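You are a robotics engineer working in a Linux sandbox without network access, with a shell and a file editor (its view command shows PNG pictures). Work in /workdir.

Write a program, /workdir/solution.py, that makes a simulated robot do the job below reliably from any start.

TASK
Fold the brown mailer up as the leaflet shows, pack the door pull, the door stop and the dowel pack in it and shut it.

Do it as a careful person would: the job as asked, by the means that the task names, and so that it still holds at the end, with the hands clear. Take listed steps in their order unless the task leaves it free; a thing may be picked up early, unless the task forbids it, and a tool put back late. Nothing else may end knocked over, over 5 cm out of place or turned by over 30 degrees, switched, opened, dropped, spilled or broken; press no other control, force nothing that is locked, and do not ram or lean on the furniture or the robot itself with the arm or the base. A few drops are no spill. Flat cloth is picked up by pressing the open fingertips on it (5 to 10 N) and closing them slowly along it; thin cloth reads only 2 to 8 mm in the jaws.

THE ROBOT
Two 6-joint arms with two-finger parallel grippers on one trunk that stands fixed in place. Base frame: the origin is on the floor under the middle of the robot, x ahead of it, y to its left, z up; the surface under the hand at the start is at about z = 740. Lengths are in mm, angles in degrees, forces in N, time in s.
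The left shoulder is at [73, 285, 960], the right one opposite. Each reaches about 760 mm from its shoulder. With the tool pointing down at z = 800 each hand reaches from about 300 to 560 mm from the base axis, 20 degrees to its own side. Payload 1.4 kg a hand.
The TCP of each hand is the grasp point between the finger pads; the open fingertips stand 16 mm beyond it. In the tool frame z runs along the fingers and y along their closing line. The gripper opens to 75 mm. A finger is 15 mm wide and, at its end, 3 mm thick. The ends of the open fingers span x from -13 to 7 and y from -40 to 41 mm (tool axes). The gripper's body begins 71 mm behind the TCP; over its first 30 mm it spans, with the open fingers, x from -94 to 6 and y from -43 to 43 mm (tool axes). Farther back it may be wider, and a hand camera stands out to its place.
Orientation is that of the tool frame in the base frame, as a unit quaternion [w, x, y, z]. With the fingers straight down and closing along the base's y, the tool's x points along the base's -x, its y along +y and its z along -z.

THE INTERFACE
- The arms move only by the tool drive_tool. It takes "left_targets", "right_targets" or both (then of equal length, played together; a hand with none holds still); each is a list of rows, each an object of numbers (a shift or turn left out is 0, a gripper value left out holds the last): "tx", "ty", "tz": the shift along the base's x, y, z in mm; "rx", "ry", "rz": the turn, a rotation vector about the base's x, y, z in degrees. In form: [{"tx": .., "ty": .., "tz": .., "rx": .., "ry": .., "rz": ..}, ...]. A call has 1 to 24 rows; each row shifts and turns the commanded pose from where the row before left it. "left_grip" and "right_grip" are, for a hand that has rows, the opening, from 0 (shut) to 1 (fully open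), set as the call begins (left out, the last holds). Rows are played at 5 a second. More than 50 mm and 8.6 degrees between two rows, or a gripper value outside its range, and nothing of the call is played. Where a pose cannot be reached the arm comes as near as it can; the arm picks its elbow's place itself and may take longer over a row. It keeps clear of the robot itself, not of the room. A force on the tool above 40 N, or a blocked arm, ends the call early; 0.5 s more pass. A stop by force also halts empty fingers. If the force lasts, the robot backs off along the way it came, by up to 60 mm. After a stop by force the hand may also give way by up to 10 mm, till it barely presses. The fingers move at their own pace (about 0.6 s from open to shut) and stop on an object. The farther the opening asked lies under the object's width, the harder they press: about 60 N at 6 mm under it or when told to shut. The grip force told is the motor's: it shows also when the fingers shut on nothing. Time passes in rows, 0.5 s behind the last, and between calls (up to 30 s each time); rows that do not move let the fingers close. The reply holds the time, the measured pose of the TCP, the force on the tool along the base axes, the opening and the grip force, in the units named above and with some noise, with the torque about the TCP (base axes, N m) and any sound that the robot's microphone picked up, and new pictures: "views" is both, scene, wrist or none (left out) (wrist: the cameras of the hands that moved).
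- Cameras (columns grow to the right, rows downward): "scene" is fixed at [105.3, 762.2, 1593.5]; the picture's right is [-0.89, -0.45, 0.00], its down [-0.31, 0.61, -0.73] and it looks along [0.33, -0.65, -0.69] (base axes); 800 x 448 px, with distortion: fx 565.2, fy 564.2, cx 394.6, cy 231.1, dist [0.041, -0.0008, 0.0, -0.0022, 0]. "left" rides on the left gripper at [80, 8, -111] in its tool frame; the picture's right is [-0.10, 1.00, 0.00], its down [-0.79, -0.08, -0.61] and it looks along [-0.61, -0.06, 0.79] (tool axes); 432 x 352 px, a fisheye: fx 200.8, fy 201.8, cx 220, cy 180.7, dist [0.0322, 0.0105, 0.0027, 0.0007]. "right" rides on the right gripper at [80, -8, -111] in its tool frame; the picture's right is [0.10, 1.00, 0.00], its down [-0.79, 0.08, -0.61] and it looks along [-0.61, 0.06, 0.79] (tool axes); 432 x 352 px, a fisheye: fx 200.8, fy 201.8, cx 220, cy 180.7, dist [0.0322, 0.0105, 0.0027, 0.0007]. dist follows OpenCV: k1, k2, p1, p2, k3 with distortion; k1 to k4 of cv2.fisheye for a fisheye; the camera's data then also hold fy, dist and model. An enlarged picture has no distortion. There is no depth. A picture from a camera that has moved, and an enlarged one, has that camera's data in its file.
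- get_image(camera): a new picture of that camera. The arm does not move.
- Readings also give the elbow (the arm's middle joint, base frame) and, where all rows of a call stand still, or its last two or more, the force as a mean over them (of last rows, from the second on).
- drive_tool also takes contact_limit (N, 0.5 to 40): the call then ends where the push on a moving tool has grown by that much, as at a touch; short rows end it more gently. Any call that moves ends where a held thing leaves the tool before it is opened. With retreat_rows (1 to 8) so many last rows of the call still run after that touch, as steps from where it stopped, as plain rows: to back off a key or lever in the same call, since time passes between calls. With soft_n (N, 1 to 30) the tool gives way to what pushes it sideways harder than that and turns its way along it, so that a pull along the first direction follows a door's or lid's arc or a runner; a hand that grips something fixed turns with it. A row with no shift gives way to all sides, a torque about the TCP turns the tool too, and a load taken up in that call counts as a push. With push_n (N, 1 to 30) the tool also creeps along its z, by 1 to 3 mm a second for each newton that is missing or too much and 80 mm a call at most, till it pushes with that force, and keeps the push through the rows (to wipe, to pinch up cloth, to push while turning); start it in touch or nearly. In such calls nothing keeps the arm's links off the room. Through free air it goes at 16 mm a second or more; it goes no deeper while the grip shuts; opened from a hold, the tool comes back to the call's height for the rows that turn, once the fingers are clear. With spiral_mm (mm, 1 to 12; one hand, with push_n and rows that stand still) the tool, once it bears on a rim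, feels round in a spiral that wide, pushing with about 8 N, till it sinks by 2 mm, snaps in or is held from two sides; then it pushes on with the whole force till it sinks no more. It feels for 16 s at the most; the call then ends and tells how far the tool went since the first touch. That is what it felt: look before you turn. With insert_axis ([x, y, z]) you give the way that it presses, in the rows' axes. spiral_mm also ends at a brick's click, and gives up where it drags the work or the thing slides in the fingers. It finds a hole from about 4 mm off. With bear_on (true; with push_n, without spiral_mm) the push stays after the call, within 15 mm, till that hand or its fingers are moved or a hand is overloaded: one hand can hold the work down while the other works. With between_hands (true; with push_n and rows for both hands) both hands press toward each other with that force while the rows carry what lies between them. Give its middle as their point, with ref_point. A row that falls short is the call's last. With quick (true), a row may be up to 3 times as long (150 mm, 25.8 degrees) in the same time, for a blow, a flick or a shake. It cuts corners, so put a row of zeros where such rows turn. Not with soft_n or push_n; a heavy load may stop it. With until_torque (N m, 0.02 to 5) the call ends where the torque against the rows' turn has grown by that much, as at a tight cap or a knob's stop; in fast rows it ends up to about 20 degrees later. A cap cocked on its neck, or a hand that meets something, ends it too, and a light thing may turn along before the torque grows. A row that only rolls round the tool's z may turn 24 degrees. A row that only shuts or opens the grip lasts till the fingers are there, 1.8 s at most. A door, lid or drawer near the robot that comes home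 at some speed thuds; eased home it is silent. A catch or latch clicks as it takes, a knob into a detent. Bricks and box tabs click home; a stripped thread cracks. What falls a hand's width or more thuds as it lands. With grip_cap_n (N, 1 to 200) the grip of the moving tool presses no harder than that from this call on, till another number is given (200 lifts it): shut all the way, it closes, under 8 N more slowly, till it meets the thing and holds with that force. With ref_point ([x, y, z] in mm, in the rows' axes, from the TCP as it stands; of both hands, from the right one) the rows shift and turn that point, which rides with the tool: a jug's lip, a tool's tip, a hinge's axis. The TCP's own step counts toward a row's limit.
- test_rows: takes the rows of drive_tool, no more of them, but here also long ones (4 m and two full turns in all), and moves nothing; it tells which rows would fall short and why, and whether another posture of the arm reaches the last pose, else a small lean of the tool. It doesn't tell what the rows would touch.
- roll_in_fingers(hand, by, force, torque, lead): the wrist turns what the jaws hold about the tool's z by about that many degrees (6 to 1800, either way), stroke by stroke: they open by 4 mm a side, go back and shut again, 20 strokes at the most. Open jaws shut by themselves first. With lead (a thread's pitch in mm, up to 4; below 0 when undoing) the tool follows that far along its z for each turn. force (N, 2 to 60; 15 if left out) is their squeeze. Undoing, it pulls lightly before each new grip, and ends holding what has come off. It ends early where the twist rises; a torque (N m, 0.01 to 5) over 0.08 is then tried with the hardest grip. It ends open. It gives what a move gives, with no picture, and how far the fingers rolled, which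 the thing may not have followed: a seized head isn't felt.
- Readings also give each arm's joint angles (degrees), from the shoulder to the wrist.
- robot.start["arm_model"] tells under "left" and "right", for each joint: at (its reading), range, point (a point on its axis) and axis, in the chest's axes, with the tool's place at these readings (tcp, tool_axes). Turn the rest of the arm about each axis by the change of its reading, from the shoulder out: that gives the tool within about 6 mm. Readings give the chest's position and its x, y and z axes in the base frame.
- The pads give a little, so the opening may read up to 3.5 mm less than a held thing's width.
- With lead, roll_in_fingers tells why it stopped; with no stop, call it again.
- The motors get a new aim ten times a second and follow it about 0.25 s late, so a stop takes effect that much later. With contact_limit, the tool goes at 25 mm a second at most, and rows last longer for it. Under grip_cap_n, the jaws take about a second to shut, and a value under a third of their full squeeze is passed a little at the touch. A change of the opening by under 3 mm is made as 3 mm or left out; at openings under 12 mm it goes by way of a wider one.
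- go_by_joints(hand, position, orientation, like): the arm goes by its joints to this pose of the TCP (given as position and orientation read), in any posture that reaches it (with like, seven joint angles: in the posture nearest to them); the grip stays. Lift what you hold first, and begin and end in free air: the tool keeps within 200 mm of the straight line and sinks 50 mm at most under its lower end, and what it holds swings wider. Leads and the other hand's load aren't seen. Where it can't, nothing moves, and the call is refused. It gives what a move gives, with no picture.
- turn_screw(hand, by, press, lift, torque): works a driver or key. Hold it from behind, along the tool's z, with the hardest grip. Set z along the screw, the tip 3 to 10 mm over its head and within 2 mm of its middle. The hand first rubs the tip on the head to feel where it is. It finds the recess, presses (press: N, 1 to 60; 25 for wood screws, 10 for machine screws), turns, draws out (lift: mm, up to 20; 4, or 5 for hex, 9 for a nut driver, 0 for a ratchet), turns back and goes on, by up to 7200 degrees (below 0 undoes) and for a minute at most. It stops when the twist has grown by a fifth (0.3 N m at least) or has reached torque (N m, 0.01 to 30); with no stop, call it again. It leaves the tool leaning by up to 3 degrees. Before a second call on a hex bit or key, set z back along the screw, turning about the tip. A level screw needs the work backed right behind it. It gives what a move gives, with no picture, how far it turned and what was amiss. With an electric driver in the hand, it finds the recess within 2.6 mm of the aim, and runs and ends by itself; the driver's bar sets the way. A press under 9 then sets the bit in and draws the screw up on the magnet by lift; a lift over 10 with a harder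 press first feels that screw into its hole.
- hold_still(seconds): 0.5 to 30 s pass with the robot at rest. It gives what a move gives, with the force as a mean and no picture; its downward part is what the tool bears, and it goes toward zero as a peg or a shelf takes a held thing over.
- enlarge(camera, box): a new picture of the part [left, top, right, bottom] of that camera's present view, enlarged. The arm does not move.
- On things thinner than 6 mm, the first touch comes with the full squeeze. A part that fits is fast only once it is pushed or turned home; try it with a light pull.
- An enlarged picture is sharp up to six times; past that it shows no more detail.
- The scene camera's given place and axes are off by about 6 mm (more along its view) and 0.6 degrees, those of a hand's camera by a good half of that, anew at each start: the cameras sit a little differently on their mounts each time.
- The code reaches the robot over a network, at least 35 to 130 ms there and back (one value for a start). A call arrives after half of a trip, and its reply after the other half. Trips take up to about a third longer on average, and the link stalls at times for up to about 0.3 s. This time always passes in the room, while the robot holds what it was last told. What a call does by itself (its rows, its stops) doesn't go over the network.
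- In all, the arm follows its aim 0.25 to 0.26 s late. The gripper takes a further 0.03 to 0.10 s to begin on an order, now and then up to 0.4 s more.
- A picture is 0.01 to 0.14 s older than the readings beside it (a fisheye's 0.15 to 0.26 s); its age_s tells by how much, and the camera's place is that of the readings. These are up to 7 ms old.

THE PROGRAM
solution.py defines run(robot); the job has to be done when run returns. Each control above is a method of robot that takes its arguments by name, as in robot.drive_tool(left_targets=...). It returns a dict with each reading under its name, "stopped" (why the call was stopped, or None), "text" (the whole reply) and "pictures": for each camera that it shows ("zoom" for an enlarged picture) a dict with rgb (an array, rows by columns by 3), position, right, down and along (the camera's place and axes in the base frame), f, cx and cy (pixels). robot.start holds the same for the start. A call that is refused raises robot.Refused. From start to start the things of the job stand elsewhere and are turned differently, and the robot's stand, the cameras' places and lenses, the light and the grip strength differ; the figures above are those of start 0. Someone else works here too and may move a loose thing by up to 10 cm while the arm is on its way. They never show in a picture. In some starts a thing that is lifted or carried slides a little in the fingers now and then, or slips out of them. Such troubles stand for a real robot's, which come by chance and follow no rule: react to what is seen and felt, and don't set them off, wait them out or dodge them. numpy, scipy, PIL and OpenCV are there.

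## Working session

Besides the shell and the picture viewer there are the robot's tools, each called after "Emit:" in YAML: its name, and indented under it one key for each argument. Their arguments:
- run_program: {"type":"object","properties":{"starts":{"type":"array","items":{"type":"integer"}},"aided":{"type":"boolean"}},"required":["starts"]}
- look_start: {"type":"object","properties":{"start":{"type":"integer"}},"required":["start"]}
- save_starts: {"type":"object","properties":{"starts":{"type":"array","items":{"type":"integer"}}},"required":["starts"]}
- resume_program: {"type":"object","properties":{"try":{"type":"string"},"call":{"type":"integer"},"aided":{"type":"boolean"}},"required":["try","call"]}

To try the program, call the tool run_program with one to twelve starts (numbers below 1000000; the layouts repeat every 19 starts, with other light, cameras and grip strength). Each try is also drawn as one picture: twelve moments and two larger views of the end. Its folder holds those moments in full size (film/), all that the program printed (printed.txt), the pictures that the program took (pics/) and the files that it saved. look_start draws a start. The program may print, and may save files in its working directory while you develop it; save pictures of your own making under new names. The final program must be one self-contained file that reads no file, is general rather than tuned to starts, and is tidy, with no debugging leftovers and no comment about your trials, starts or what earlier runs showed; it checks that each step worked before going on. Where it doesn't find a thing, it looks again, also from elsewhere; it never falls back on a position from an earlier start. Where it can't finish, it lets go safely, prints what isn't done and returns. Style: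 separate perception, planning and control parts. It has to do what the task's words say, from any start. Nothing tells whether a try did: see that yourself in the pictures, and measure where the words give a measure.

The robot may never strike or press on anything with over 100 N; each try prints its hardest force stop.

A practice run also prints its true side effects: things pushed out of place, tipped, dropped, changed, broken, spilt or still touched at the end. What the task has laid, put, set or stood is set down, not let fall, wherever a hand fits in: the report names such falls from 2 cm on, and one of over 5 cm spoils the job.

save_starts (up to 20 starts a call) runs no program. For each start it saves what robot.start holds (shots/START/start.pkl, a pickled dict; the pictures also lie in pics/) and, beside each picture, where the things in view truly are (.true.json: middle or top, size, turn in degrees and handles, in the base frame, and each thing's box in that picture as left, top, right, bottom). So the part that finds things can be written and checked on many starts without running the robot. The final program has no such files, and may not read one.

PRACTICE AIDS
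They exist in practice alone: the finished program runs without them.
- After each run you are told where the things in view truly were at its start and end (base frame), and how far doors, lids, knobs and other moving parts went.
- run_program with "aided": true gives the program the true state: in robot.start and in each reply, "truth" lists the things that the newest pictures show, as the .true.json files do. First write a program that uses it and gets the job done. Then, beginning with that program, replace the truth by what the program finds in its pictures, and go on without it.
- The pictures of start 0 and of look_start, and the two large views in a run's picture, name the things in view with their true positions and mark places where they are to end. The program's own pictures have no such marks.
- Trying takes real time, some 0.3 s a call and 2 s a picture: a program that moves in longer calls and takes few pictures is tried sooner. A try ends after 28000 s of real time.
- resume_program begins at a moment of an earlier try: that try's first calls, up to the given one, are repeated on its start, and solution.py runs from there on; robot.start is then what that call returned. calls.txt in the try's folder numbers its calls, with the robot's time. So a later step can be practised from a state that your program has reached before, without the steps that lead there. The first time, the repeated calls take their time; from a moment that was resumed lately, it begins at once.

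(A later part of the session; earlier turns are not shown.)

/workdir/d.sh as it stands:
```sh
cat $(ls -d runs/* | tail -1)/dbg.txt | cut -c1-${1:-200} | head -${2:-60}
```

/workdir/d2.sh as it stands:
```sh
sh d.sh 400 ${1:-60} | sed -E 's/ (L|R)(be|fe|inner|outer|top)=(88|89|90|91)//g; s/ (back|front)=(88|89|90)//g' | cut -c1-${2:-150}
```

```bash
cd /workdir; ls runs | tail -5; sh d2.sh 60 200; cat y6.py
```

```text
070_start13
071_start13
072_start13
073_start13
074_start13
--- live after call 278
[278]  TRUTH 442 -23 z742 yaw -91.5 tilt 0 back=91 Lwing=93 lid=38 Rwing=98
[280] peak l tip [-99.1 -23.9 102.8] err [-3.6  1.7 -5.3] [-0.6  1.3  0.5] F [-1.6 -1.6  2.3] gap 2.4
[280] peak r tip [ 95.8 -23.2 108.4] err [0.3 2.5 0.3] [ 0.5  0.4 -0.4] F [ 1.1 -0.8  3.1] gap 2.5
[281]  TRUTH 474 -7 z742 yaw -89.5 tilt 0 back=91 Lwing=90 lid=41 Rwing=94
[282] eased l tip [-105.4  -11.3  130.5] err [-3.5  4.3  2.8] [ 1.2 -0.4  1.1] F [-0.   0.6 -1.7] gap 2.4
[282] eased r tip [ 99.1 -11.6 135.6] err [-2.8  4.   7.9] [ 1.8  0.8 -0.2] F [ 0.6 -0.3  0.1] gap 2.5
[283]  TRUTH 474 -10 z747 yaw -89.5 tilt 5 Lwing=84 lid=24 Rwing=85
[284] open l tip [-102.7  -13.5  127. ] err [-0.8  2.1 -0.6] [-0.  -0.3  0. ] F [-0.   0.6 -1.8] gap 22.4
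[284] open r tip [ 98.6 -14.1 130.8] err [-3.3  1.5  3.1] [0.7 0.5 0.5] F [-0.4 -1.1 -2. ] gap 22.4
[285]  TRUTH 471 -10 z741 yaw -88.5 tilt 0 Lwing=82 lid=21 Rwing=82
[287]  TRUTH 471 -10 z741 yaw -88.5 tilt 0 Lwing=82 lid=21 Rwing=82
[288]  TRUTH 471 -10 z741 yaw -88.5 tilt 0 back=91 Lwing=82 lid=21 Rwing=82
   TRAVEL left lack 2.3 ends 61.4 0.0
[295]  l tip [-107.4  -25.2   72.4] err [-2.9 -0.2 -4.6] [0.1 0.9 0. ] F [-0.4 -1.9  8.2] gap 0.0
[296]  TRUTH 471 -10 z742 yaw -88.5 tilt 0 back=91 Lwing=82 lid=21 Rwing=82
[297] (42, 10) r tip [  9.8 -68.3 198.1] err [-0.2 -3.2 -3.4] [-1.1 -0.3  0.5] F [-2.   3.3  1.2] gap 0.0
[298]  TRUTH 390 -6 z741 yaw -115.5 tilt 0 back=91 Lwing=83 lid=23 Rwing=83 tuck=2
[299]  TRUTH 390 -6 z741 yaw -115.5 tilt 0 back=91 Lwing=83 lid=23 Rwing=83 tuck=2
[300] (50, 25) r tip [ 11.8 -86.1 165.8] err [ 1.8  1.4 -3.4] [-0.4 -0.6 -0.1] F [-2.5  3.7  0. ] gap 0.0
[301]  TRUTH 388 -5 z754 yaw -115.5 tilt 12 back=91 Lwing=83 lid=23 Rwing=83 tuck=2
[302]  TRUTH 388 -5 z754 yaw -115.5 tilt 12 back=91 Lwing=83 lid=23 Rwing=83 tuck=2
[303] (51, 55) r tip [  9.7 -81.4 138.9] err [-0.3  8.3  1.3] [ 1.6 -0.3 -0.3] F [ 0.1 -0.5  2.7] gap 0.0
[304]  TRUTH 382 -3 z745 yaw -116.5 tilt 3 back=91 Lwing=88 lid=36 Rwing=88 tuck=2
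[305]  TRUTH 382 -3 z745 yaw -116.5 tilt 3 back=91 Lwing=88 lid=36 Rwing=88 tuck=2
[306] (50, 105) r tip [  7.6 -54.8 107.3] err [-2.4  4.6  4.5] [ 1.3 -0.  -0.1] F [0.1 0.2 3.9] gap 0.0
[307]  TRUTH 399 -4 z741 yaw -119.5 tilt 0 back=91 Lwing=89 lid=56 Rwing=89 tuck=1
[308]  TRUTH 399 -4 z741 yaw -119.5 tilt 0 back=91 Lwing=89 lid=56 Rwing=89 tuck=1
[309] back r tip [  8.8 -32.7 207.6] err [-1.2 -0.9 -3.5] [-0.2 -0.4  0.2] F [ 2.1 -3.1 -1.3] gap 0.0
[310]  TRUTH 395 -4 z741 yaw -119.5 tilt 0 back=91 Lwing=88 lid=39 Rwing=88 tuck=1
[311]  TRUTH 395 -4 z741 yaw -119.5 tilt 0 back=91 Lwing=88 lid=39 Rwing=88 tuck=1
[312] (52, 114) r tip [  9.4 -43.1 113.3] err [-0.6  5.5  2.3] [ 1.  -0.3 -0.4] F [-0.1  0.1  2.7] gap 0.0
[313]  TRUTH 408 -10 z741 yaw -122.5 tilt 0 back=91 Lwing=89 lid=57 Rwing=89 tuck=1
[314]  TRUTH 408 -10 z741 yaw -122.5 tilt 0 back=91 Lwing=89 lid=57 Rwing=89 tuck=1
[315] (70, 112) r tip [  7.6 -43.1  91.3] err [-2.4 12.7 16.4] [ 3.3  1.  -2. ] F [ 1.2 -0.5  5.6] gap 0.0
[316]  TRUTH 407 -10 z741 yaw -122.5 tilt 0 back=91 Lwing=89 lid=73 Rwing=89 tuck=1
[317]  TRUTH 407 -10 z741 yaw -122.5 tilt 0 back=91 Lwing=89 lid=73 Rwing=89 tuck=1
[319]  TRUTH 361 -19 z742 yaw -125.5 tilt 0 back=91 Lwing=89 lid=63 Rwing=89 tuck=1
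[321]  TRUTH 361 -19 z742 yaw -125.5 tilt 0 back=91 Lwing=89 lid=63 Rwing=89 tuck=1
[322]  TRUTH 361 -19 z742 yaw -125.5 tilt 0 back=91 Lwing=89 lid=63 Rwing=89 tuck=1
   TRAVEL right lack 0.1 ends -5.9 37.0
[324]  r tip [  0.8 -32.6  74.6] err [0.8 9.7 1.8] [ 2.4 -0.3 -0.7] F [0.5 1.9 5.6] gap 0.0
[325]  TRUTH 289 51 z741 yaw -135.5 tilt 0 back=91 Lwing=88 lid=49 Rwing=88 tuck=1
[326]  r tip [  1.1 -33.1  73.9] err [1.  9.2 1. ] [ 2.3 -0.4 -0.6] F [ 1.8  1.8 11. ] gap 0.0
[327]  TRUTH 289 51 z741 yaw -135.5 tilt 0 back=91 Lwing=88 lid=49 Rwing=88 tuck=1
[329]  TRUTH 287 52 z741 yaw -136.5 tilt 0 back=91 Lwing=88 lid=49 Rwing=88 tuck=1
[331]  TRUTH 287 52 z741 yaw -136.5 tilt 0 back=91 Lwing=88 lid=49 Rwing=88 tuck=1
def wing_pose(b,a,phi=47,u=143,v=222):
    s=-a.side;p,fr=b.on(a.name+' wing',s*u,v);e1,e2=s*fr[:,0],fr[:,1]
    return p,axes(-(cos(phi)*e1+sin(phi)*e2),sin(phi)*e1-cos(phi)*e2)
def wings(H):
    def st(tag):
        for a in H.arms:H.show(a,tag)
        H.look('right',take=False)
    for a in H.arms:
        p,r=wing_pose(H.box,a);a.use();a.open(32);H.travel(a,p-55*r[:,2],r);H.go()
    for a in H.arms:a.line(*wing_pose(H.box,a),speed=60)
    H.go(still=1)
    for a in H.arms:a.open(0)
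    H.go(still=5,grip_cap_n=20);st('gripped')
    for part in([(w,0) for w in np.linspace(0,96,17)[1:]],[(96,l) for l in np.linspace(0,39,11)[1:]]):
        for w,l in part:
            H.box=H.box.folded({'left wing':w,'right wing':w,'lid':l})
            for a in H.arms:a.line(*wing_pose(H.box,a),speed=200,spin=45)
        H.go(still=2);st((w,l))
    def move(dx,w,l,rows):
        b=H.box;H.box=Mailer(b.x+dx,b.y+dx/2,b.yaw+abs(dx)/12,{**b.folds,'left wing':w,'right wing':w,'lid':l})
        for a in H.arms:a.line(*wing_pose(H.box,a),rows=rows)
    move(30,92,42,6);H.go(still=30);st('peak');move(-5,88,36,3);move(-5,84,29,4);H.go(still=3);st('eased')
    for a in H.arms:a.open(22)
    H.go(still=3);st('open')
    for a in H.arms:p,r=a.planned();a.line(p-27*r[:,2]+5*UP,speed=80);a.line(p-30*r[:,2]+30*UP+way(H,a,(70,0,0)),turn(H.box.rot@U,-12)@r,speed=80)
    H.go();H.look('right');H.look('scene')
TUCKH=[(17,hand(148,62,-10)),(60,hand(124,68,-45)),(110,hand(120,66,-52)),(180,hand(104,36,-62))]
def tuck_pose(H,lid,a,r,off,fn,ft):
    p,fr=H.box.folded({'lid':lid,'tuck':a}).on('tuck',10,261.4+r,off)
    return p,H.box.rot@blend(TUCKH,lid+a),fn*fr[:,2]+ft*fr[:,1]
def follow(H,R,o,keys,step=6):
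    keys=np.array(keys,float)
    for k0,k1 in zip(keys,keys[1:]):
        n=1+int(np.abs(k1-k0)[:2].sum()/step)
        for f in np.arange(1,n+1)/n:
            p,r,F=tuck_pose(H,*(k0+f*(k1-k0)));R.line(p,r,F)
            while len(o.queue)<len(R.queue):o.brace(-F,p)
def tuck(H):
    L,R=H.arms;b=H.box;l0=b.folds['lid']
    def st(tag):H.show(R,tag);H.look('right',take=False);H.look('left',take=False)
    L.use();L.open(0);H.travel(L,b.point((-112,-25,100)),b.rot@axes(slope(0,50),-V));H.go()
    R.use();R.open(0);p,r,f=tuck_pose(H,l0,0,56,30,0,0);H.travel(R,p,r);H.go()
    L.line(b.point((-104.5,-25,86)),speed=60);H.settle(L);L.line(b.point((-104.5,-25,77)),speed=20);L.line(force=-10*UP,rows=3);L.brace();H.go();H.show(L);H.look('left',take=False)
    for keys in([(l0,0,56,30,0,0),(l0,0,56,4,0,0),(l0+6,4,56,3,.3,0),(42,10,56,3,.6,0)],[(42,10,56,3,.6,0),(50,25,56,3,1.2,-1)],[(50,25,56,3,1.2,-1),(51,55,56,3,1.7,-1)],[(51,55,56,3,1.7,-1),(50,105,56,3,2,.3)]):
        follow(H,R,L,keys);H.go(still=1);st(keys[-1][:2])
    follow(H,R,L,[(50,105,56,3,2,.3),(46,70,56,4,0,0),(34,45,56,4,0,0),(30,35,56,15,0,0),(30,35,40,15,0,0)],10);H.go(still=1);st('back')
    for keys in([(30,35,40,15,0,0),(32,45,40,3,0,0),(46,60,40,3,.8,0),(50,90,40,3,2.3,0),(52,114,40,3,3,1)],[(52,114,40,3,3,1),(70,112,40,3,2.8,1.5)]):
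        follow(H,R,L,keys,5);H.go(still=1);st(keys[-1][:2])
    p,r=R.planned();R.line(p-50*r[:,2],force=NO_FORCE,speed=60);L.brace();H.go(still=1);H.look('right')
    L.line(force=NO_FORCE,rows=3);p,r=L.planned();L.line(p-60*r[:,2]);H.go();H.look('left');H.look('scene')
    if 'DRY' in globals():H.expect(lid=68,tuck=100)
def shut(H):
    L,R=H.arms;b=H.box;l0=b.folds['lid'];rot=b.rot@hand(130,70,0)
    on=lambda l,off:b.folded({'lid':l}).on('lid',0,137+105,off)[0]
    H.travel(R,on(l0,40),rot);R.line(on(l0,4),speed=60)
    for l in np.linspace(l0,91,6)[1:]:R.line(on(l,2),force=-2.5*UP,speed=40)
    H.go(still=2);H.show(R);H.look('right',take=False)
    R.line(force=-7*UP,rows=3);H.go(still=2);H.show(R);H.look('right',take=False)
    R.line(force=NO_FORCE,rows=3);R.line(on(90,70),speed=60);H.go(still=3);H.look('right',take=False);dwell(H,5);H.look('right')
def run(robot):
    H=part5(robot);H.look('right');wings(H);tuck(H);shut(H)
```

```bash
cd /workdir; wc -l core.py motion.py sight.py base.py steps.py devx.py y*.py tape.py; cat b.sh d2.sh v.sh
```

```text
  224 core.py
  260 motion.py
  217 sight.py
  101 base.py
   78 steps.py
   29 devx.py
   28 y1.py
   51 y2.py
   35 y3.py
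   46 y4.py
   28 y5.py
   61 y6.py
   23 tape.py
 1181 total
python3 build.py core.py motion.py sight.py base.py steps.py devx.py "$@"
sh d.sh 400 ${1:-60} | sed -E 's/ (L|R)(be|fe|inner|outer|top)=(88|89|90|91)//g; s/ (back|front)=(88|89|90)//g' | cut -c1-${2:-150}
# montage of the last N pictures of the newest run: sh v.sh N cols scale
d=$(ls -d runs/* | tail -1); python3 mont.py ${2:-2} ${3:-1.5} tmp/m.png $(ls $d/pics/*.png | tail -${1:-2})
```

```bash
cd /workdir; cat core.py motion.py
```

```text
import copy

import cv2
import numpy as np
from scipy.ndimage import gaussian_filter, map_coordinates
from scipy.optimize import least_squares
from scipy.spatial import cKDTree
from scipy.spatial.transform import Rotation, Slerp

TABLE = 740.0
UP = np.array([0.0, 0.0, 1.0])


def unit(v):
    v = np.asarray(v, float)
    return v / np.linalg.norm(v)


def cos(a):
    return np.cos(np.radians(a))


def sin(a):
    return np.sin(np.radians(a))


def heading(v):
    return np.degrees(np.arctan2(v[1], v[0]))


def wrap(a, period=360):
    return (a + period / 2) % period - period / 2


def turn(axis, angle):
    """Rotation matrix for an angle about a unit axis."""
    x, y, z = axis
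    c, s = cos(angle), sin(angle)
    k = 1 - c
    return np.array([[c + x * x * k, x * y * k - z * s, x * z * k + y * s],
                     [y * x * k + z * s, c + y * y * k, y * z * k - x * s],
                     [z * x * k - y * s, z * y * k + x * s, c + z * z * k]])


def from_rotvec(v):
    return Rotation.from_rotvec(np.radians(v)).as_matrix()


def to_rotvec(rot):
    return np.degrees(Rotation.from_matrix(rot).as_rotvec())


def from_quat(q):
    return Rotation.from_quat([q[1], q[2], q[3], q[0]]).as_matrix()


def axes(fingers, camera):
    """Tool orientation from the way the fingers point and the side on which the camera sits."""
    z = unit(fingers)
    x = unit(np.asarray(camera, float) - z * (np.asarray(camera, float) @ z))
    return np.column_stack([x, np.cross(z, x), z])


def slope(azimuth, dip):
    """Direction toward an azimuth and down by an angle."""
    return np.array([cos(azimuth) * cos(dip), sin(azimuth) * cos(dip), -sin(dip)])


def leaning(azimuth, tilt=0, roll=0):
    """Tool orientation with the fingers tilted from straight down toward an azimuth."""
    return turn(UP, azimuth) @ turn((0, 1, 0), -tilt) @ np.diag([-1.0, 1, -1]) @ turn(UP, roll)


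class Chain:
    """Kinematics of one arm."""
    JOINTS = [0, 1, 3, 4, 5, 6]
    STRETCHED = np.array([[180], [180], [158], [180], [180], [180]])

    def __init__(self, model, chest=(0, 0, 960.0)):
        self.at = np.array(model['at'])[self.JOINTS]
        self.range = np.minimum(np.array(model['range'])[self.JOINTS], self.STRETCHED)
        self.points = np.array(model['point'])[self.JOINTS] + chest
        self.axes = np.array([unit(model['axis'][j]) for j in self.JOINTS])
        self.tcp = np.array(model['tcp']) + chest
        self.rot = Rotation.from_matrix(np.array(model['tool_axes']).T).as_matrix()

    def corrected(self, errors):
        """This chain with offsets in its six joints and a tilt of its mount."""
        chain, tilt, foot = copy.copy(self), from_rotvec(errors[6:9]), self.points[0]
        chain.at = self.at - errors[:6]
        chain.points, chain.tcp = foot + (self.points - foot) @ tilt.T, foot + tilt @ (self.tcp - foot)
        chain.axes, chain.rot = self.axes @ tilt.T, tilt @ self.rot
        return chain

    def links(self, q):
        """TCP, tool axes, and a point and the direction of each joint axis."""
        rot, shift, points, directions = np.eye(3), np.zeros(3), [], []
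        for point, axis, angle in zip(self.points, self.axes, q - self.at):
            points.append(rot @ point + shift)
            directions.append(rot @ axis)
            step = turn(axis, angle)
            shift = shift + rot @ (point - step @ point)
            rot = rot @ step
        return rot @ self.tcp + shift, rot @ self.rot, np.array(points), np.array(directions)

    def pose(self, q):
        return self.links(q)[:2]

    def solve(self, tcp, rot, q, steps=60):
        """Joint angles for a pose, sought from q, and by how much they miss it."""
        low, high = self.range.T
        best, damping = None, 100.0
        for _ in range(steps):
            p, r, points, directions = self.links(q)
            error = np.r_[tcp - p, 200 * np.radians(to_rotvec(rot @ r.T))]
            miss = np.linalg.norm(error)
            if best is None or miss < best[1]:
                best = q, miss, error, np.c_[np.cross(directions, p - points), 200 * directions].T
                damping = max(100.0, damping / 3)
            else:
                damping *= 6
            q, miss, error, jac = best
            if miss < 0.05 or damping > 1e7:
                break
            push = jac.T @ error
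            jac = jac * ~(((q <= low) & (push < 0)) | ((q >= high) & (push > 0)))
            step = np.degrees(jac.T @ np.linalg.solve(jac @ jac.T + damping * np.eye(6), error))
            q = np.clip(q + step * 25 / max(25, np.abs(step).max()), low, high)
        return best[:2]


def mailer_panels():
    """Outline, hinge and parent of each panel, in the plane of the flat blank: u across, v toward the lid."""
    panels = {}

    def add(name, parent, pivot, axis, outline):
        panels[name] = dict(parent=parent, pivot=np.array([*pivot, 0.0]), axis=np.array([*axis, 0.0]),
                            outline=np.array(outline, float))

    def both(half):
        return half + [(-u, v) for u, v in half[::-1]]

    add('base', None, (0, 0), (1, 0), both([(108.3, -64), (108.3, 64)]))
    add('front', 'base', (0, -64), (-1, 0),
        both([(0.1, -126), (6, -127.5), (10, -132), (11, -136.5), (105.3, -136.5), (105.3, -64)]))
    add('back', 'base', (0, 64), (1, 0), both([(105.3, 64), (105.3, 137)]))
    add('lid', 'back', (0, 137), (1, 0), both([(97.3, 137), (97.3, 261.4)]))
    add('tuck', 'lid', (0, 261.4), (1, 0),
        both([(93, 261.4), (93, 306), (91.3, 314.4), (86.6, 321.6), (79.4, 326.3), (71, 328)]))
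    flaps = [
        ('front ear', 'front', 105, [(105, -135), (140, -132.5), (165, -119.3), (165, -71), (161, -67.3), (105, -67.3)]),
        ('back ear', 'back', 105, [(105, 67.3), (161, 67.3), (165, 71), (165, 119.3), (140, 132.5), (105, 135)]),
        ('outer', 'base', 108.3, [(108.3, -65.2), (181.3, -65.2), (181.3, 65.2), (108.3, 65.2)]),
        ('top', 'outer', 181.3, [(181.3, -61.3), (188.1, -61.2), (188.1, 61.2), (181.3, 61.3)]),
        ('inner', 'top', 188.1, [(188.1, -61.2), (259.7, -58.2), (259.7, 58.2), (188.1, 61.2)]),
        ('wing', 'lid', 97.1, [(97.1, 139), (107, 140), (118, 144), (129, 151), (141, 162), (152, 175.5),
                               (162, 191), (162, 231), (97.1, 254)])]
    for side, s in (('right', 1), ('left', -1)):
        for name, parent, u, outline in flaps:
            parent = parent if parent in panels else f'{side} {parent}'
            add(f'{side} {name}', parent, (s * u, 0), (0, -s), [(s * a, b) for a, b in outline][::s])
    return panels


PANELS = mailer_panels()
CARD = 3.0


def inside(outline, points):
    """Which points lie in a polygon."""
    x, y = points[..., 0, None], points[..., 1, None]
    a, b = outline, np.roll(outline, -1, 0)
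    slope = (b[:, 0] - a[:, 0]) / (b[:, 1] - a[:, 1] + 1e-12)
    return (((a[:, 1] > y) != (b[:, 1] > y)) & (x < a[:, 0] + slope * (y - a[:, 1]))).sum(-1) % 2 == 1


def fill(outline, step):
    """Points that cover a polygon and its rim."""
    low, high = outline.min(0), outline.max(0)
    grid = np.stack(np.meshgrid(*[np.arange(a + step / 2, b, step) for a, b in zip(low, high)]), -1).reshape(-1, 2)
    rim = [np.linspace(a, b, 1 + int(np.linalg.norm(b - a) / step), endpoint=False)
           for a, b in zip(outline, np.roll(outline, -1, 0))]
    points = np.vstack([grid[inside(outline, grid)], *rim])
    return np.c_[points, np.zeros(len(points))]


SURFACES = {name: fill(panel['outline'], 9) for name, panel in PANELS.items()}


class Mailer:
    """Where the mailer lies and how far each crease is folded."""

    def __init__(self, x, y, yaw, folds=None):
        self.x, self.y, self.yaw = x, y, yaw
        self.folds = dict(folds or {})
        self.rot = turn(UP, yaw)
        self.origin = np.array([x, y, TABLE])

    def point(self, local):
        return self.origin + np.asarray(local, float) @ self.rot.T

    def local(self, point):
        return (np.asarray(point, float) - self.origin) @ self.rot

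    def folded(self, folds):
        return Mailer(self.x, self.y, self.yaw, {**self.folds, **folds})

    def frames(self):
        """Rotation and shift that take each panel's mid-plane from the flat blank into the room."""
        frames = {'base': (self.rot, self.origin + UP * CARD / 2)}
        for name, panel in PANELS.items():
            if panel['parent']:
                rot, shift = frames[panel['parent']]
                fold = turn(panel['axis'], self.folds.get(name, 0))
                frames[name] = rot @ fold, shift + rot @ (panel['pivot'] - fold @ panel['pivot'])
        return frames

    def on(self, name, u, v, off=0.0):
        """Place of a point of the flat blank that rides with a panel, off its outer face, and the panel's axes."""
        rot, shift = self.frames()[name]
        return rot @ [u, v, -off] + shift, rot

    def cloud(self):
        return np.vstack([SURFACES[name] @ rot.T + shift for name, (rot, shift) in self.frames().items()])
from core import *

FINGERTIP = 16.0
JAW = 75.0
NO_FORCE = np.zeros(3)
SHELF = 162, 852
ESCAPES = (0, 0), (60, 0), (130, 0), (210, 0), (290, 0), (20, 70), (90, 90)


class Setback(Exception):
    """A step did not go as planned."""


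def hand_spheres(gap):
    """Centres, in the tool frame, and radii of spheres that cover the gripper and its camera."""
    spheres = [(x, s * (gap / 2 + r / 2), FINGERTIP - h, r) for s in (1, -1)
               for h, back, r in ((4, -4, 4), (12, -10, 4), (22, -17, 5), (36, -30, 8), (52, -48, 11), (64, -70, 12))
               for x in np.linspace(back, 6.5 - r, 1 + int((6.5 - back) / (1.6 * r)))]
    wide = max(41, gap / 2 + 22) - 12
    spheres += [(x, y, -70, 14) for x in np.linspace(-82, -6, 5) for y in np.linspace(-wide, wide, 5)]
    spheres += [(-44, 0, z, 38) for z in (-100, -130, -160)] + [(x, 0, -128, 12) for x in (10, 30, 50)]
    return np.array(spheres + [(88, 0, -120, 26)])


class Arm:
    """Turns wanted fingertip poses and forces into joint aims that allow for soft joints, friction and play."""
    STIFFNESS = np.array([80, 80, 80, 10, 10, 10.0])
    FRICTION = np.array([0.35, 1.25, 0.88, 0.7, 0.82, 0.52])
    PLAY = np.array([0.19, 0.06, 0.05, 0.08, 0.1, 0.0])

    def __init__(self, name, start):
        self.name = name
        self.side = 1 if name == 'left' else -1
        self.stated = self.chain = Chain(start['arm_model'][name])
        self.bias = np.array([0, 0, -0.25, 0, 0, 0])
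        self.point = np.array([0, 0, FINGERTIP])
        self.grip = None
        self.read(start)
        self.restart()

    def read(self, reply):
        rough = np.array(reply[self.name + '_joint angles'])[Chain.JOINTS]
        self.reading = self.stated.solve(np.array(reply[self.name + '_position']),
                                         from_quat(reply[self.name + '_orientation']), rough, steps=4)[0]
        self.gap = reply[self.name + '_finger_gap']
        self.load = np.array(reply[self.name + '_wrist_force'])

    def restart(self):
        """Plan on from where the arm stands."""
        self.aim = self.wanted = self.farthest = self.reading
        self.sense = np.zeros(6)
        self.force = NO_FORCE
        self.queue = []

    @property
    def q(self):
        """The joint angles, which trail their motors by the play."""
        return self.reading - self.PLAY * self.sense

    def pose(self, q=None):
        """Place of the working point, and the tool axes."""
        tcp, rot = self.chain.pose(self.q if q is None else q)
        return tcp + rot @ self.point, rot

    def planned(self):
        return self.pose(self.wanted)

    def solve(self, place, rot, q):
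        return self.chain.solve(place - rot @ self.point, rot, q)

    def posture(self, place, rot):
        """Joint readings for a pose, wherever the arm stands now, and by how much they miss it."""
        azimuth = heading(place - self.chain.points[0])
        best = None
        for roll in (0, -80, 80):
            found = self.solve(place, rot, np.array([azimuth, 50, 60, 40, 90, roll]))
            best = found if best is None or found[1] < best[1] else best
            if best[1] < 0.1:
                break
        return best

    def step(self, q, force):
        moved = q - self.farthest
        self.sense = np.where((moved * self.sense <= 0) & (np.abs(moved) > 0.15), np.sign(moved), self.sense)
        self.farthest = np.where(moved * self.sense > 0, q, self.farthest)
        self.wanted, self.force = q, force
        self.send(self.FRICTION * self.sense)

    def send(self, lead, counter=NO_FORCE, at=NO_FORCE):
        tcp, rot, points, directions = self.chain.links(self.wanted)
        torque = (np.cross(directions, tcp + rot @ self.point - points) @ self.force
                  + np.cross(directions, at - points) @ counter) / 1000
        aim = self.wanted + self.bias + lead + self.PLAY * self.sense + np.degrees(torque / self.STIFFNESS)
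        self.queue.append(np.clip(aim, self.chain.range[:, 0] + 0.3, self.chain.range[:, 1] - 0.3))

    def brace(self, counter=NO_FORCE, at=NO_FORCE):
        """Queue a row in which the arm stands firm in its friction and answers a force at some point."""
        self.send(0, counter, at)

    def line(self, place=None, rot=None, force=None, speed=120, spin=35, rows=1):
        """Queue a straight move of the working point, ending with this force on what it touches."""
        p0, r0 = self.planned()
        f0 = self.force
        shift = np.zeros(3) if place is None else place - p0
        swing = np.zeros(3) if rot is None else to_rotvec(rot @ r0.T)
        force = f0 if force is None else np.asarray(force, float)
        rows = int(max(rows, np.ceil(5 * max(np.linalg.norm(shift) / speed, np.linalg.norm(swing) / spin) - 0.02)))
        for f in np.arange(1, rows + 1) / rows:
            q, miss = self.solve(p0 + f * shift, from_rotvec(f * swing) @ r0, self.wanted)
            if miss > 2: say('   IK miss', self.name, round(miss, 1), p0 + f * shift, q)
            if miss > 15:
                raise Setback(f'the {self.name} arm cannot reach there')
            self.step(q, f0 + f * (force - f0))

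    def spheres(self, q):
        """Centres and radii of spheres that cover the arm from the elbow on."""
        tcp, rot, points, directions = self.chain.links(q)
        hand = hand_spheres(self.gap if self.grip is None else max(self.gap, self.grip * JAW))
        links = np.r_[np.linspace(points[2], points[3], 9), [points[4], points[4] - 42 * directions[4]]]
        return np.r_[tcp + hand[:, :3] @ rot.T, links], np.r_[hand[:, 3], np.full(len(links), 38)]

    def room(self, q, things, beside=None, beyond=0):
        """Least distance of the arm, from so far behind the fingertips on, to things, table, shelf and the other arm."""
        points, sizes = self.spheres(q)
        counted = np.linalg.norm(points - self.pose(q)[0], axis=1) >= beyond
        points, sizes = points[counted], sizes[counted]
        gaps = [things.query(points)[0], points[:, 2] - TABLE,
                np.hypot(np.maximum(points[:, 0] - SHELF[0], 0), np.maximum(points[:, 2] - SHELF[1], 0))]
        if beside is not None:
            gaps.append((np.linalg.norm(points[:, None] - beside[0], axis=-1) - beside[1]).min(1) - 20)
        return (np.min(gaps, 0) - sizes).min()

    def margin(self, q):
        """Degrees left to the nearest joint limit."""
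        return np.abs(q[:, None] - self.chain.range).min()

    def route(self, stations):
        """Postures, a row apart, of an eased move by the joints through some postures."""
        stations = np.array([self.wanted, *stations])
        poses = [self.pose(q) for q in stations]
        rows = [0.01 + max(np.abs(qb - qa).max() / 6, np.linalg.norm(b[0] - a[0]) / 32,
                           np.linalg.norm(to_rotvec(b[1] @ a[1].T)) / 6)
                for qa, qb, a, b in zip(stations, stations[1:], poses, poses[1:])]
        marks, count = np.r_[0, np.cumsum(rows)], 3 + int(sum(rows))
        at = marks[-1] * (1 - cos(180 * np.arange(1, count + 1) / count)) / 2
        return np.stack([np.interp(at, marks, joint) for joint in stations.T], 1)

    def correct(self):
        """Queue a nudge that takes out what is left of the error at the end of a free move."""
        error = self.wanted - self.q
        sense = np.where(np.abs(error) > 0.1, np.sign(error), self.sense)
        nudge = np.where(np.abs(error) > 0.1, error + 0.8 * (self.FRICTION + self.PLAY) * (sense - self.sense), 0)
        self.queue.append(self.aim + nudge)
        self.sense, self.farthest = sense, self.wanted

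    def use(self, finger=None, gap=None):
        """Work with the middle of the fingertips, or with the one fingertip that lies toward a direction."""
        across = 0 if finger is None else np.sign(self.planned()[1][:, 1] @ finger) * (self.gap if gap is None else gap) / 2
        self.point = np.array([0, across, FINGERTIP])

    def open(self, gap):
        self.grip = float(np.clip(gap / JAW, 0, 1))


def rest_pose(arm):
    """Where an arm waits: high, on its own side and out of the other's way."""
    return np.array([250, 470 * arm.side, 960.0]), leaning(35 * arm.side)


class Rig:
    """Plays the queued moves of both arms."""

    def __init__(self, robot):
        self.robot = robot
        self.left, self.right = Arm('left', robot.start), Arm('right', robot.start)
        self.arms = self.left, self.right

    def other(self, arm):
        return self.left if arm is self.right else self.right

    def note(self, reply):
        for arm in self.arms:
            arm.read(reply)
        return reply

    def go(self, still=0, **options):
        arms = [arm for arm in self.arms if arm.queue or arm.grip is not None]
        if not arms:
            return None
        count = max(1, max(len(arm.queue) for arm in arms)) + still
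        rows = {arm: [] for arm in arms}
        for i in range(count):
            steps = {}
            for arm in arms:
                p0, r0 = arm.stated.pose(arm.aim)
                arm.aim = arm.queue[i] if i < len(arm.queue) else arm.aim
                p1, r1 = arm.stated.pose(arm.aim)
                steps[arm] = np.r_[p1 - p0, to_rotvec(r1 @ r0.T)]
            parts = 1 + int(max(max(np.linalg.norm(s[:3]) / 49, np.linalg.norm(s[3:]) / 8.5) for s in steps.values()))
            for arm in arms:
                rows[arm] += [dict(zip(('tx', 'ty', 'tz', 'rx', 'ry', 'rz'), (steps[arm] / parts).tolist()))] * parts
        options.update({arm.name + '_grip': arm.grip for arm in arms if arm.grip is not None})
        for arm in arms:
            arm.queue, arm.grip = [], None
        for i in range(0, len(rows[arms[0]]), 24):
            reply = self.note(self.robot.drive_tool(**{a.name + '_targets': rows[a][i:i + 24] for a in arms}, **options))
            if reply['stopped'] or 'short' in reply['text']:
                say('   STOP', reply['stopped'], [l for l in reply['text'].split(chr(10)) if 'short' in l or 'stop' in l])
                raise Setback('a move was cut short')
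        return reply

    def obstacles(self):
        return np.zeros((1, 3))

    def travel(self, arm, place, rot):
        """Queue a move through free air, by the first of some ways that keeps clear of everything."""
        goal, miss = arm.posture(place, rot)
        if miss > 15:
            say('   IK miss travel', arm.name, round(miss, 1), place, goal)
            raise Setback(f'the {arm.name} arm cannot reach there')
        things, other = cKDTree(self.obstacles()), self.other(arm)
        beside, start = other.spheres(other.wanted), arm.planned()[0]

        def room(q):
            return arm.room(q, things, beside)

        def raised(q, height, back):
            p, r = arm.pose(q)
            return arm.solve(p + height * UP - back * r[:, 2], r, q)[0]

        ends = room(arm.wanted), room(goal)
        home = arm.posture(*rest_pose(arm))[0]
        outs, ins = ([raised(q, *escape) for escape in ESCAPES] for q in (arm.wanted, goal))
        ways = [[]] + [[a, *via, b] for via in ([], [home], [raised(home, 130, 0)]) for a in outs for b in ins]
        least, best = 14, None
        for way in sorted(ways, key=lambda way: np.abs(np.diff([arm.wanted, *way, goal], axis=0)).max(1).sum()):
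            route, lack = arm.route([*way, goal]), 0
            for q in route[np.argsort(np.arange(len(route)) % 4, kind='stable')]:
                here = arm.pose(q)[0]
                need = min(30, ends[0] + 0.2 * np.linalg.norm(here - start), ends[1] + 0.2 * np.linalg.norm(here - place))
                lack = max(lack, (need - room(q)) * 20 / max(need, 12))
                if lack >= least:
                    break
            else:
                least, best = lack, route
            if least < 3:
                break
        if least >= 3 or min(ends) < 3: say('   TRAVEL', arm.name, 'lack', float(least), 'ends', *ends)
        if best is None:
            raise Setback(f'the {arm.name} arm finds no free way')
        for q in best:
            arm.step(q, NO_FORCE)

    def settle(self, arm, tolerance=1.5):
        """Play what is queued and bring the arm onto its planned place."""
        self.go(still=2)
        for _ in range(3):
            if np.linalg.norm(arm.pose()[0] - arm.planned()[0]) > tolerance:
                arm.correct()
                self.go(still=2)
```

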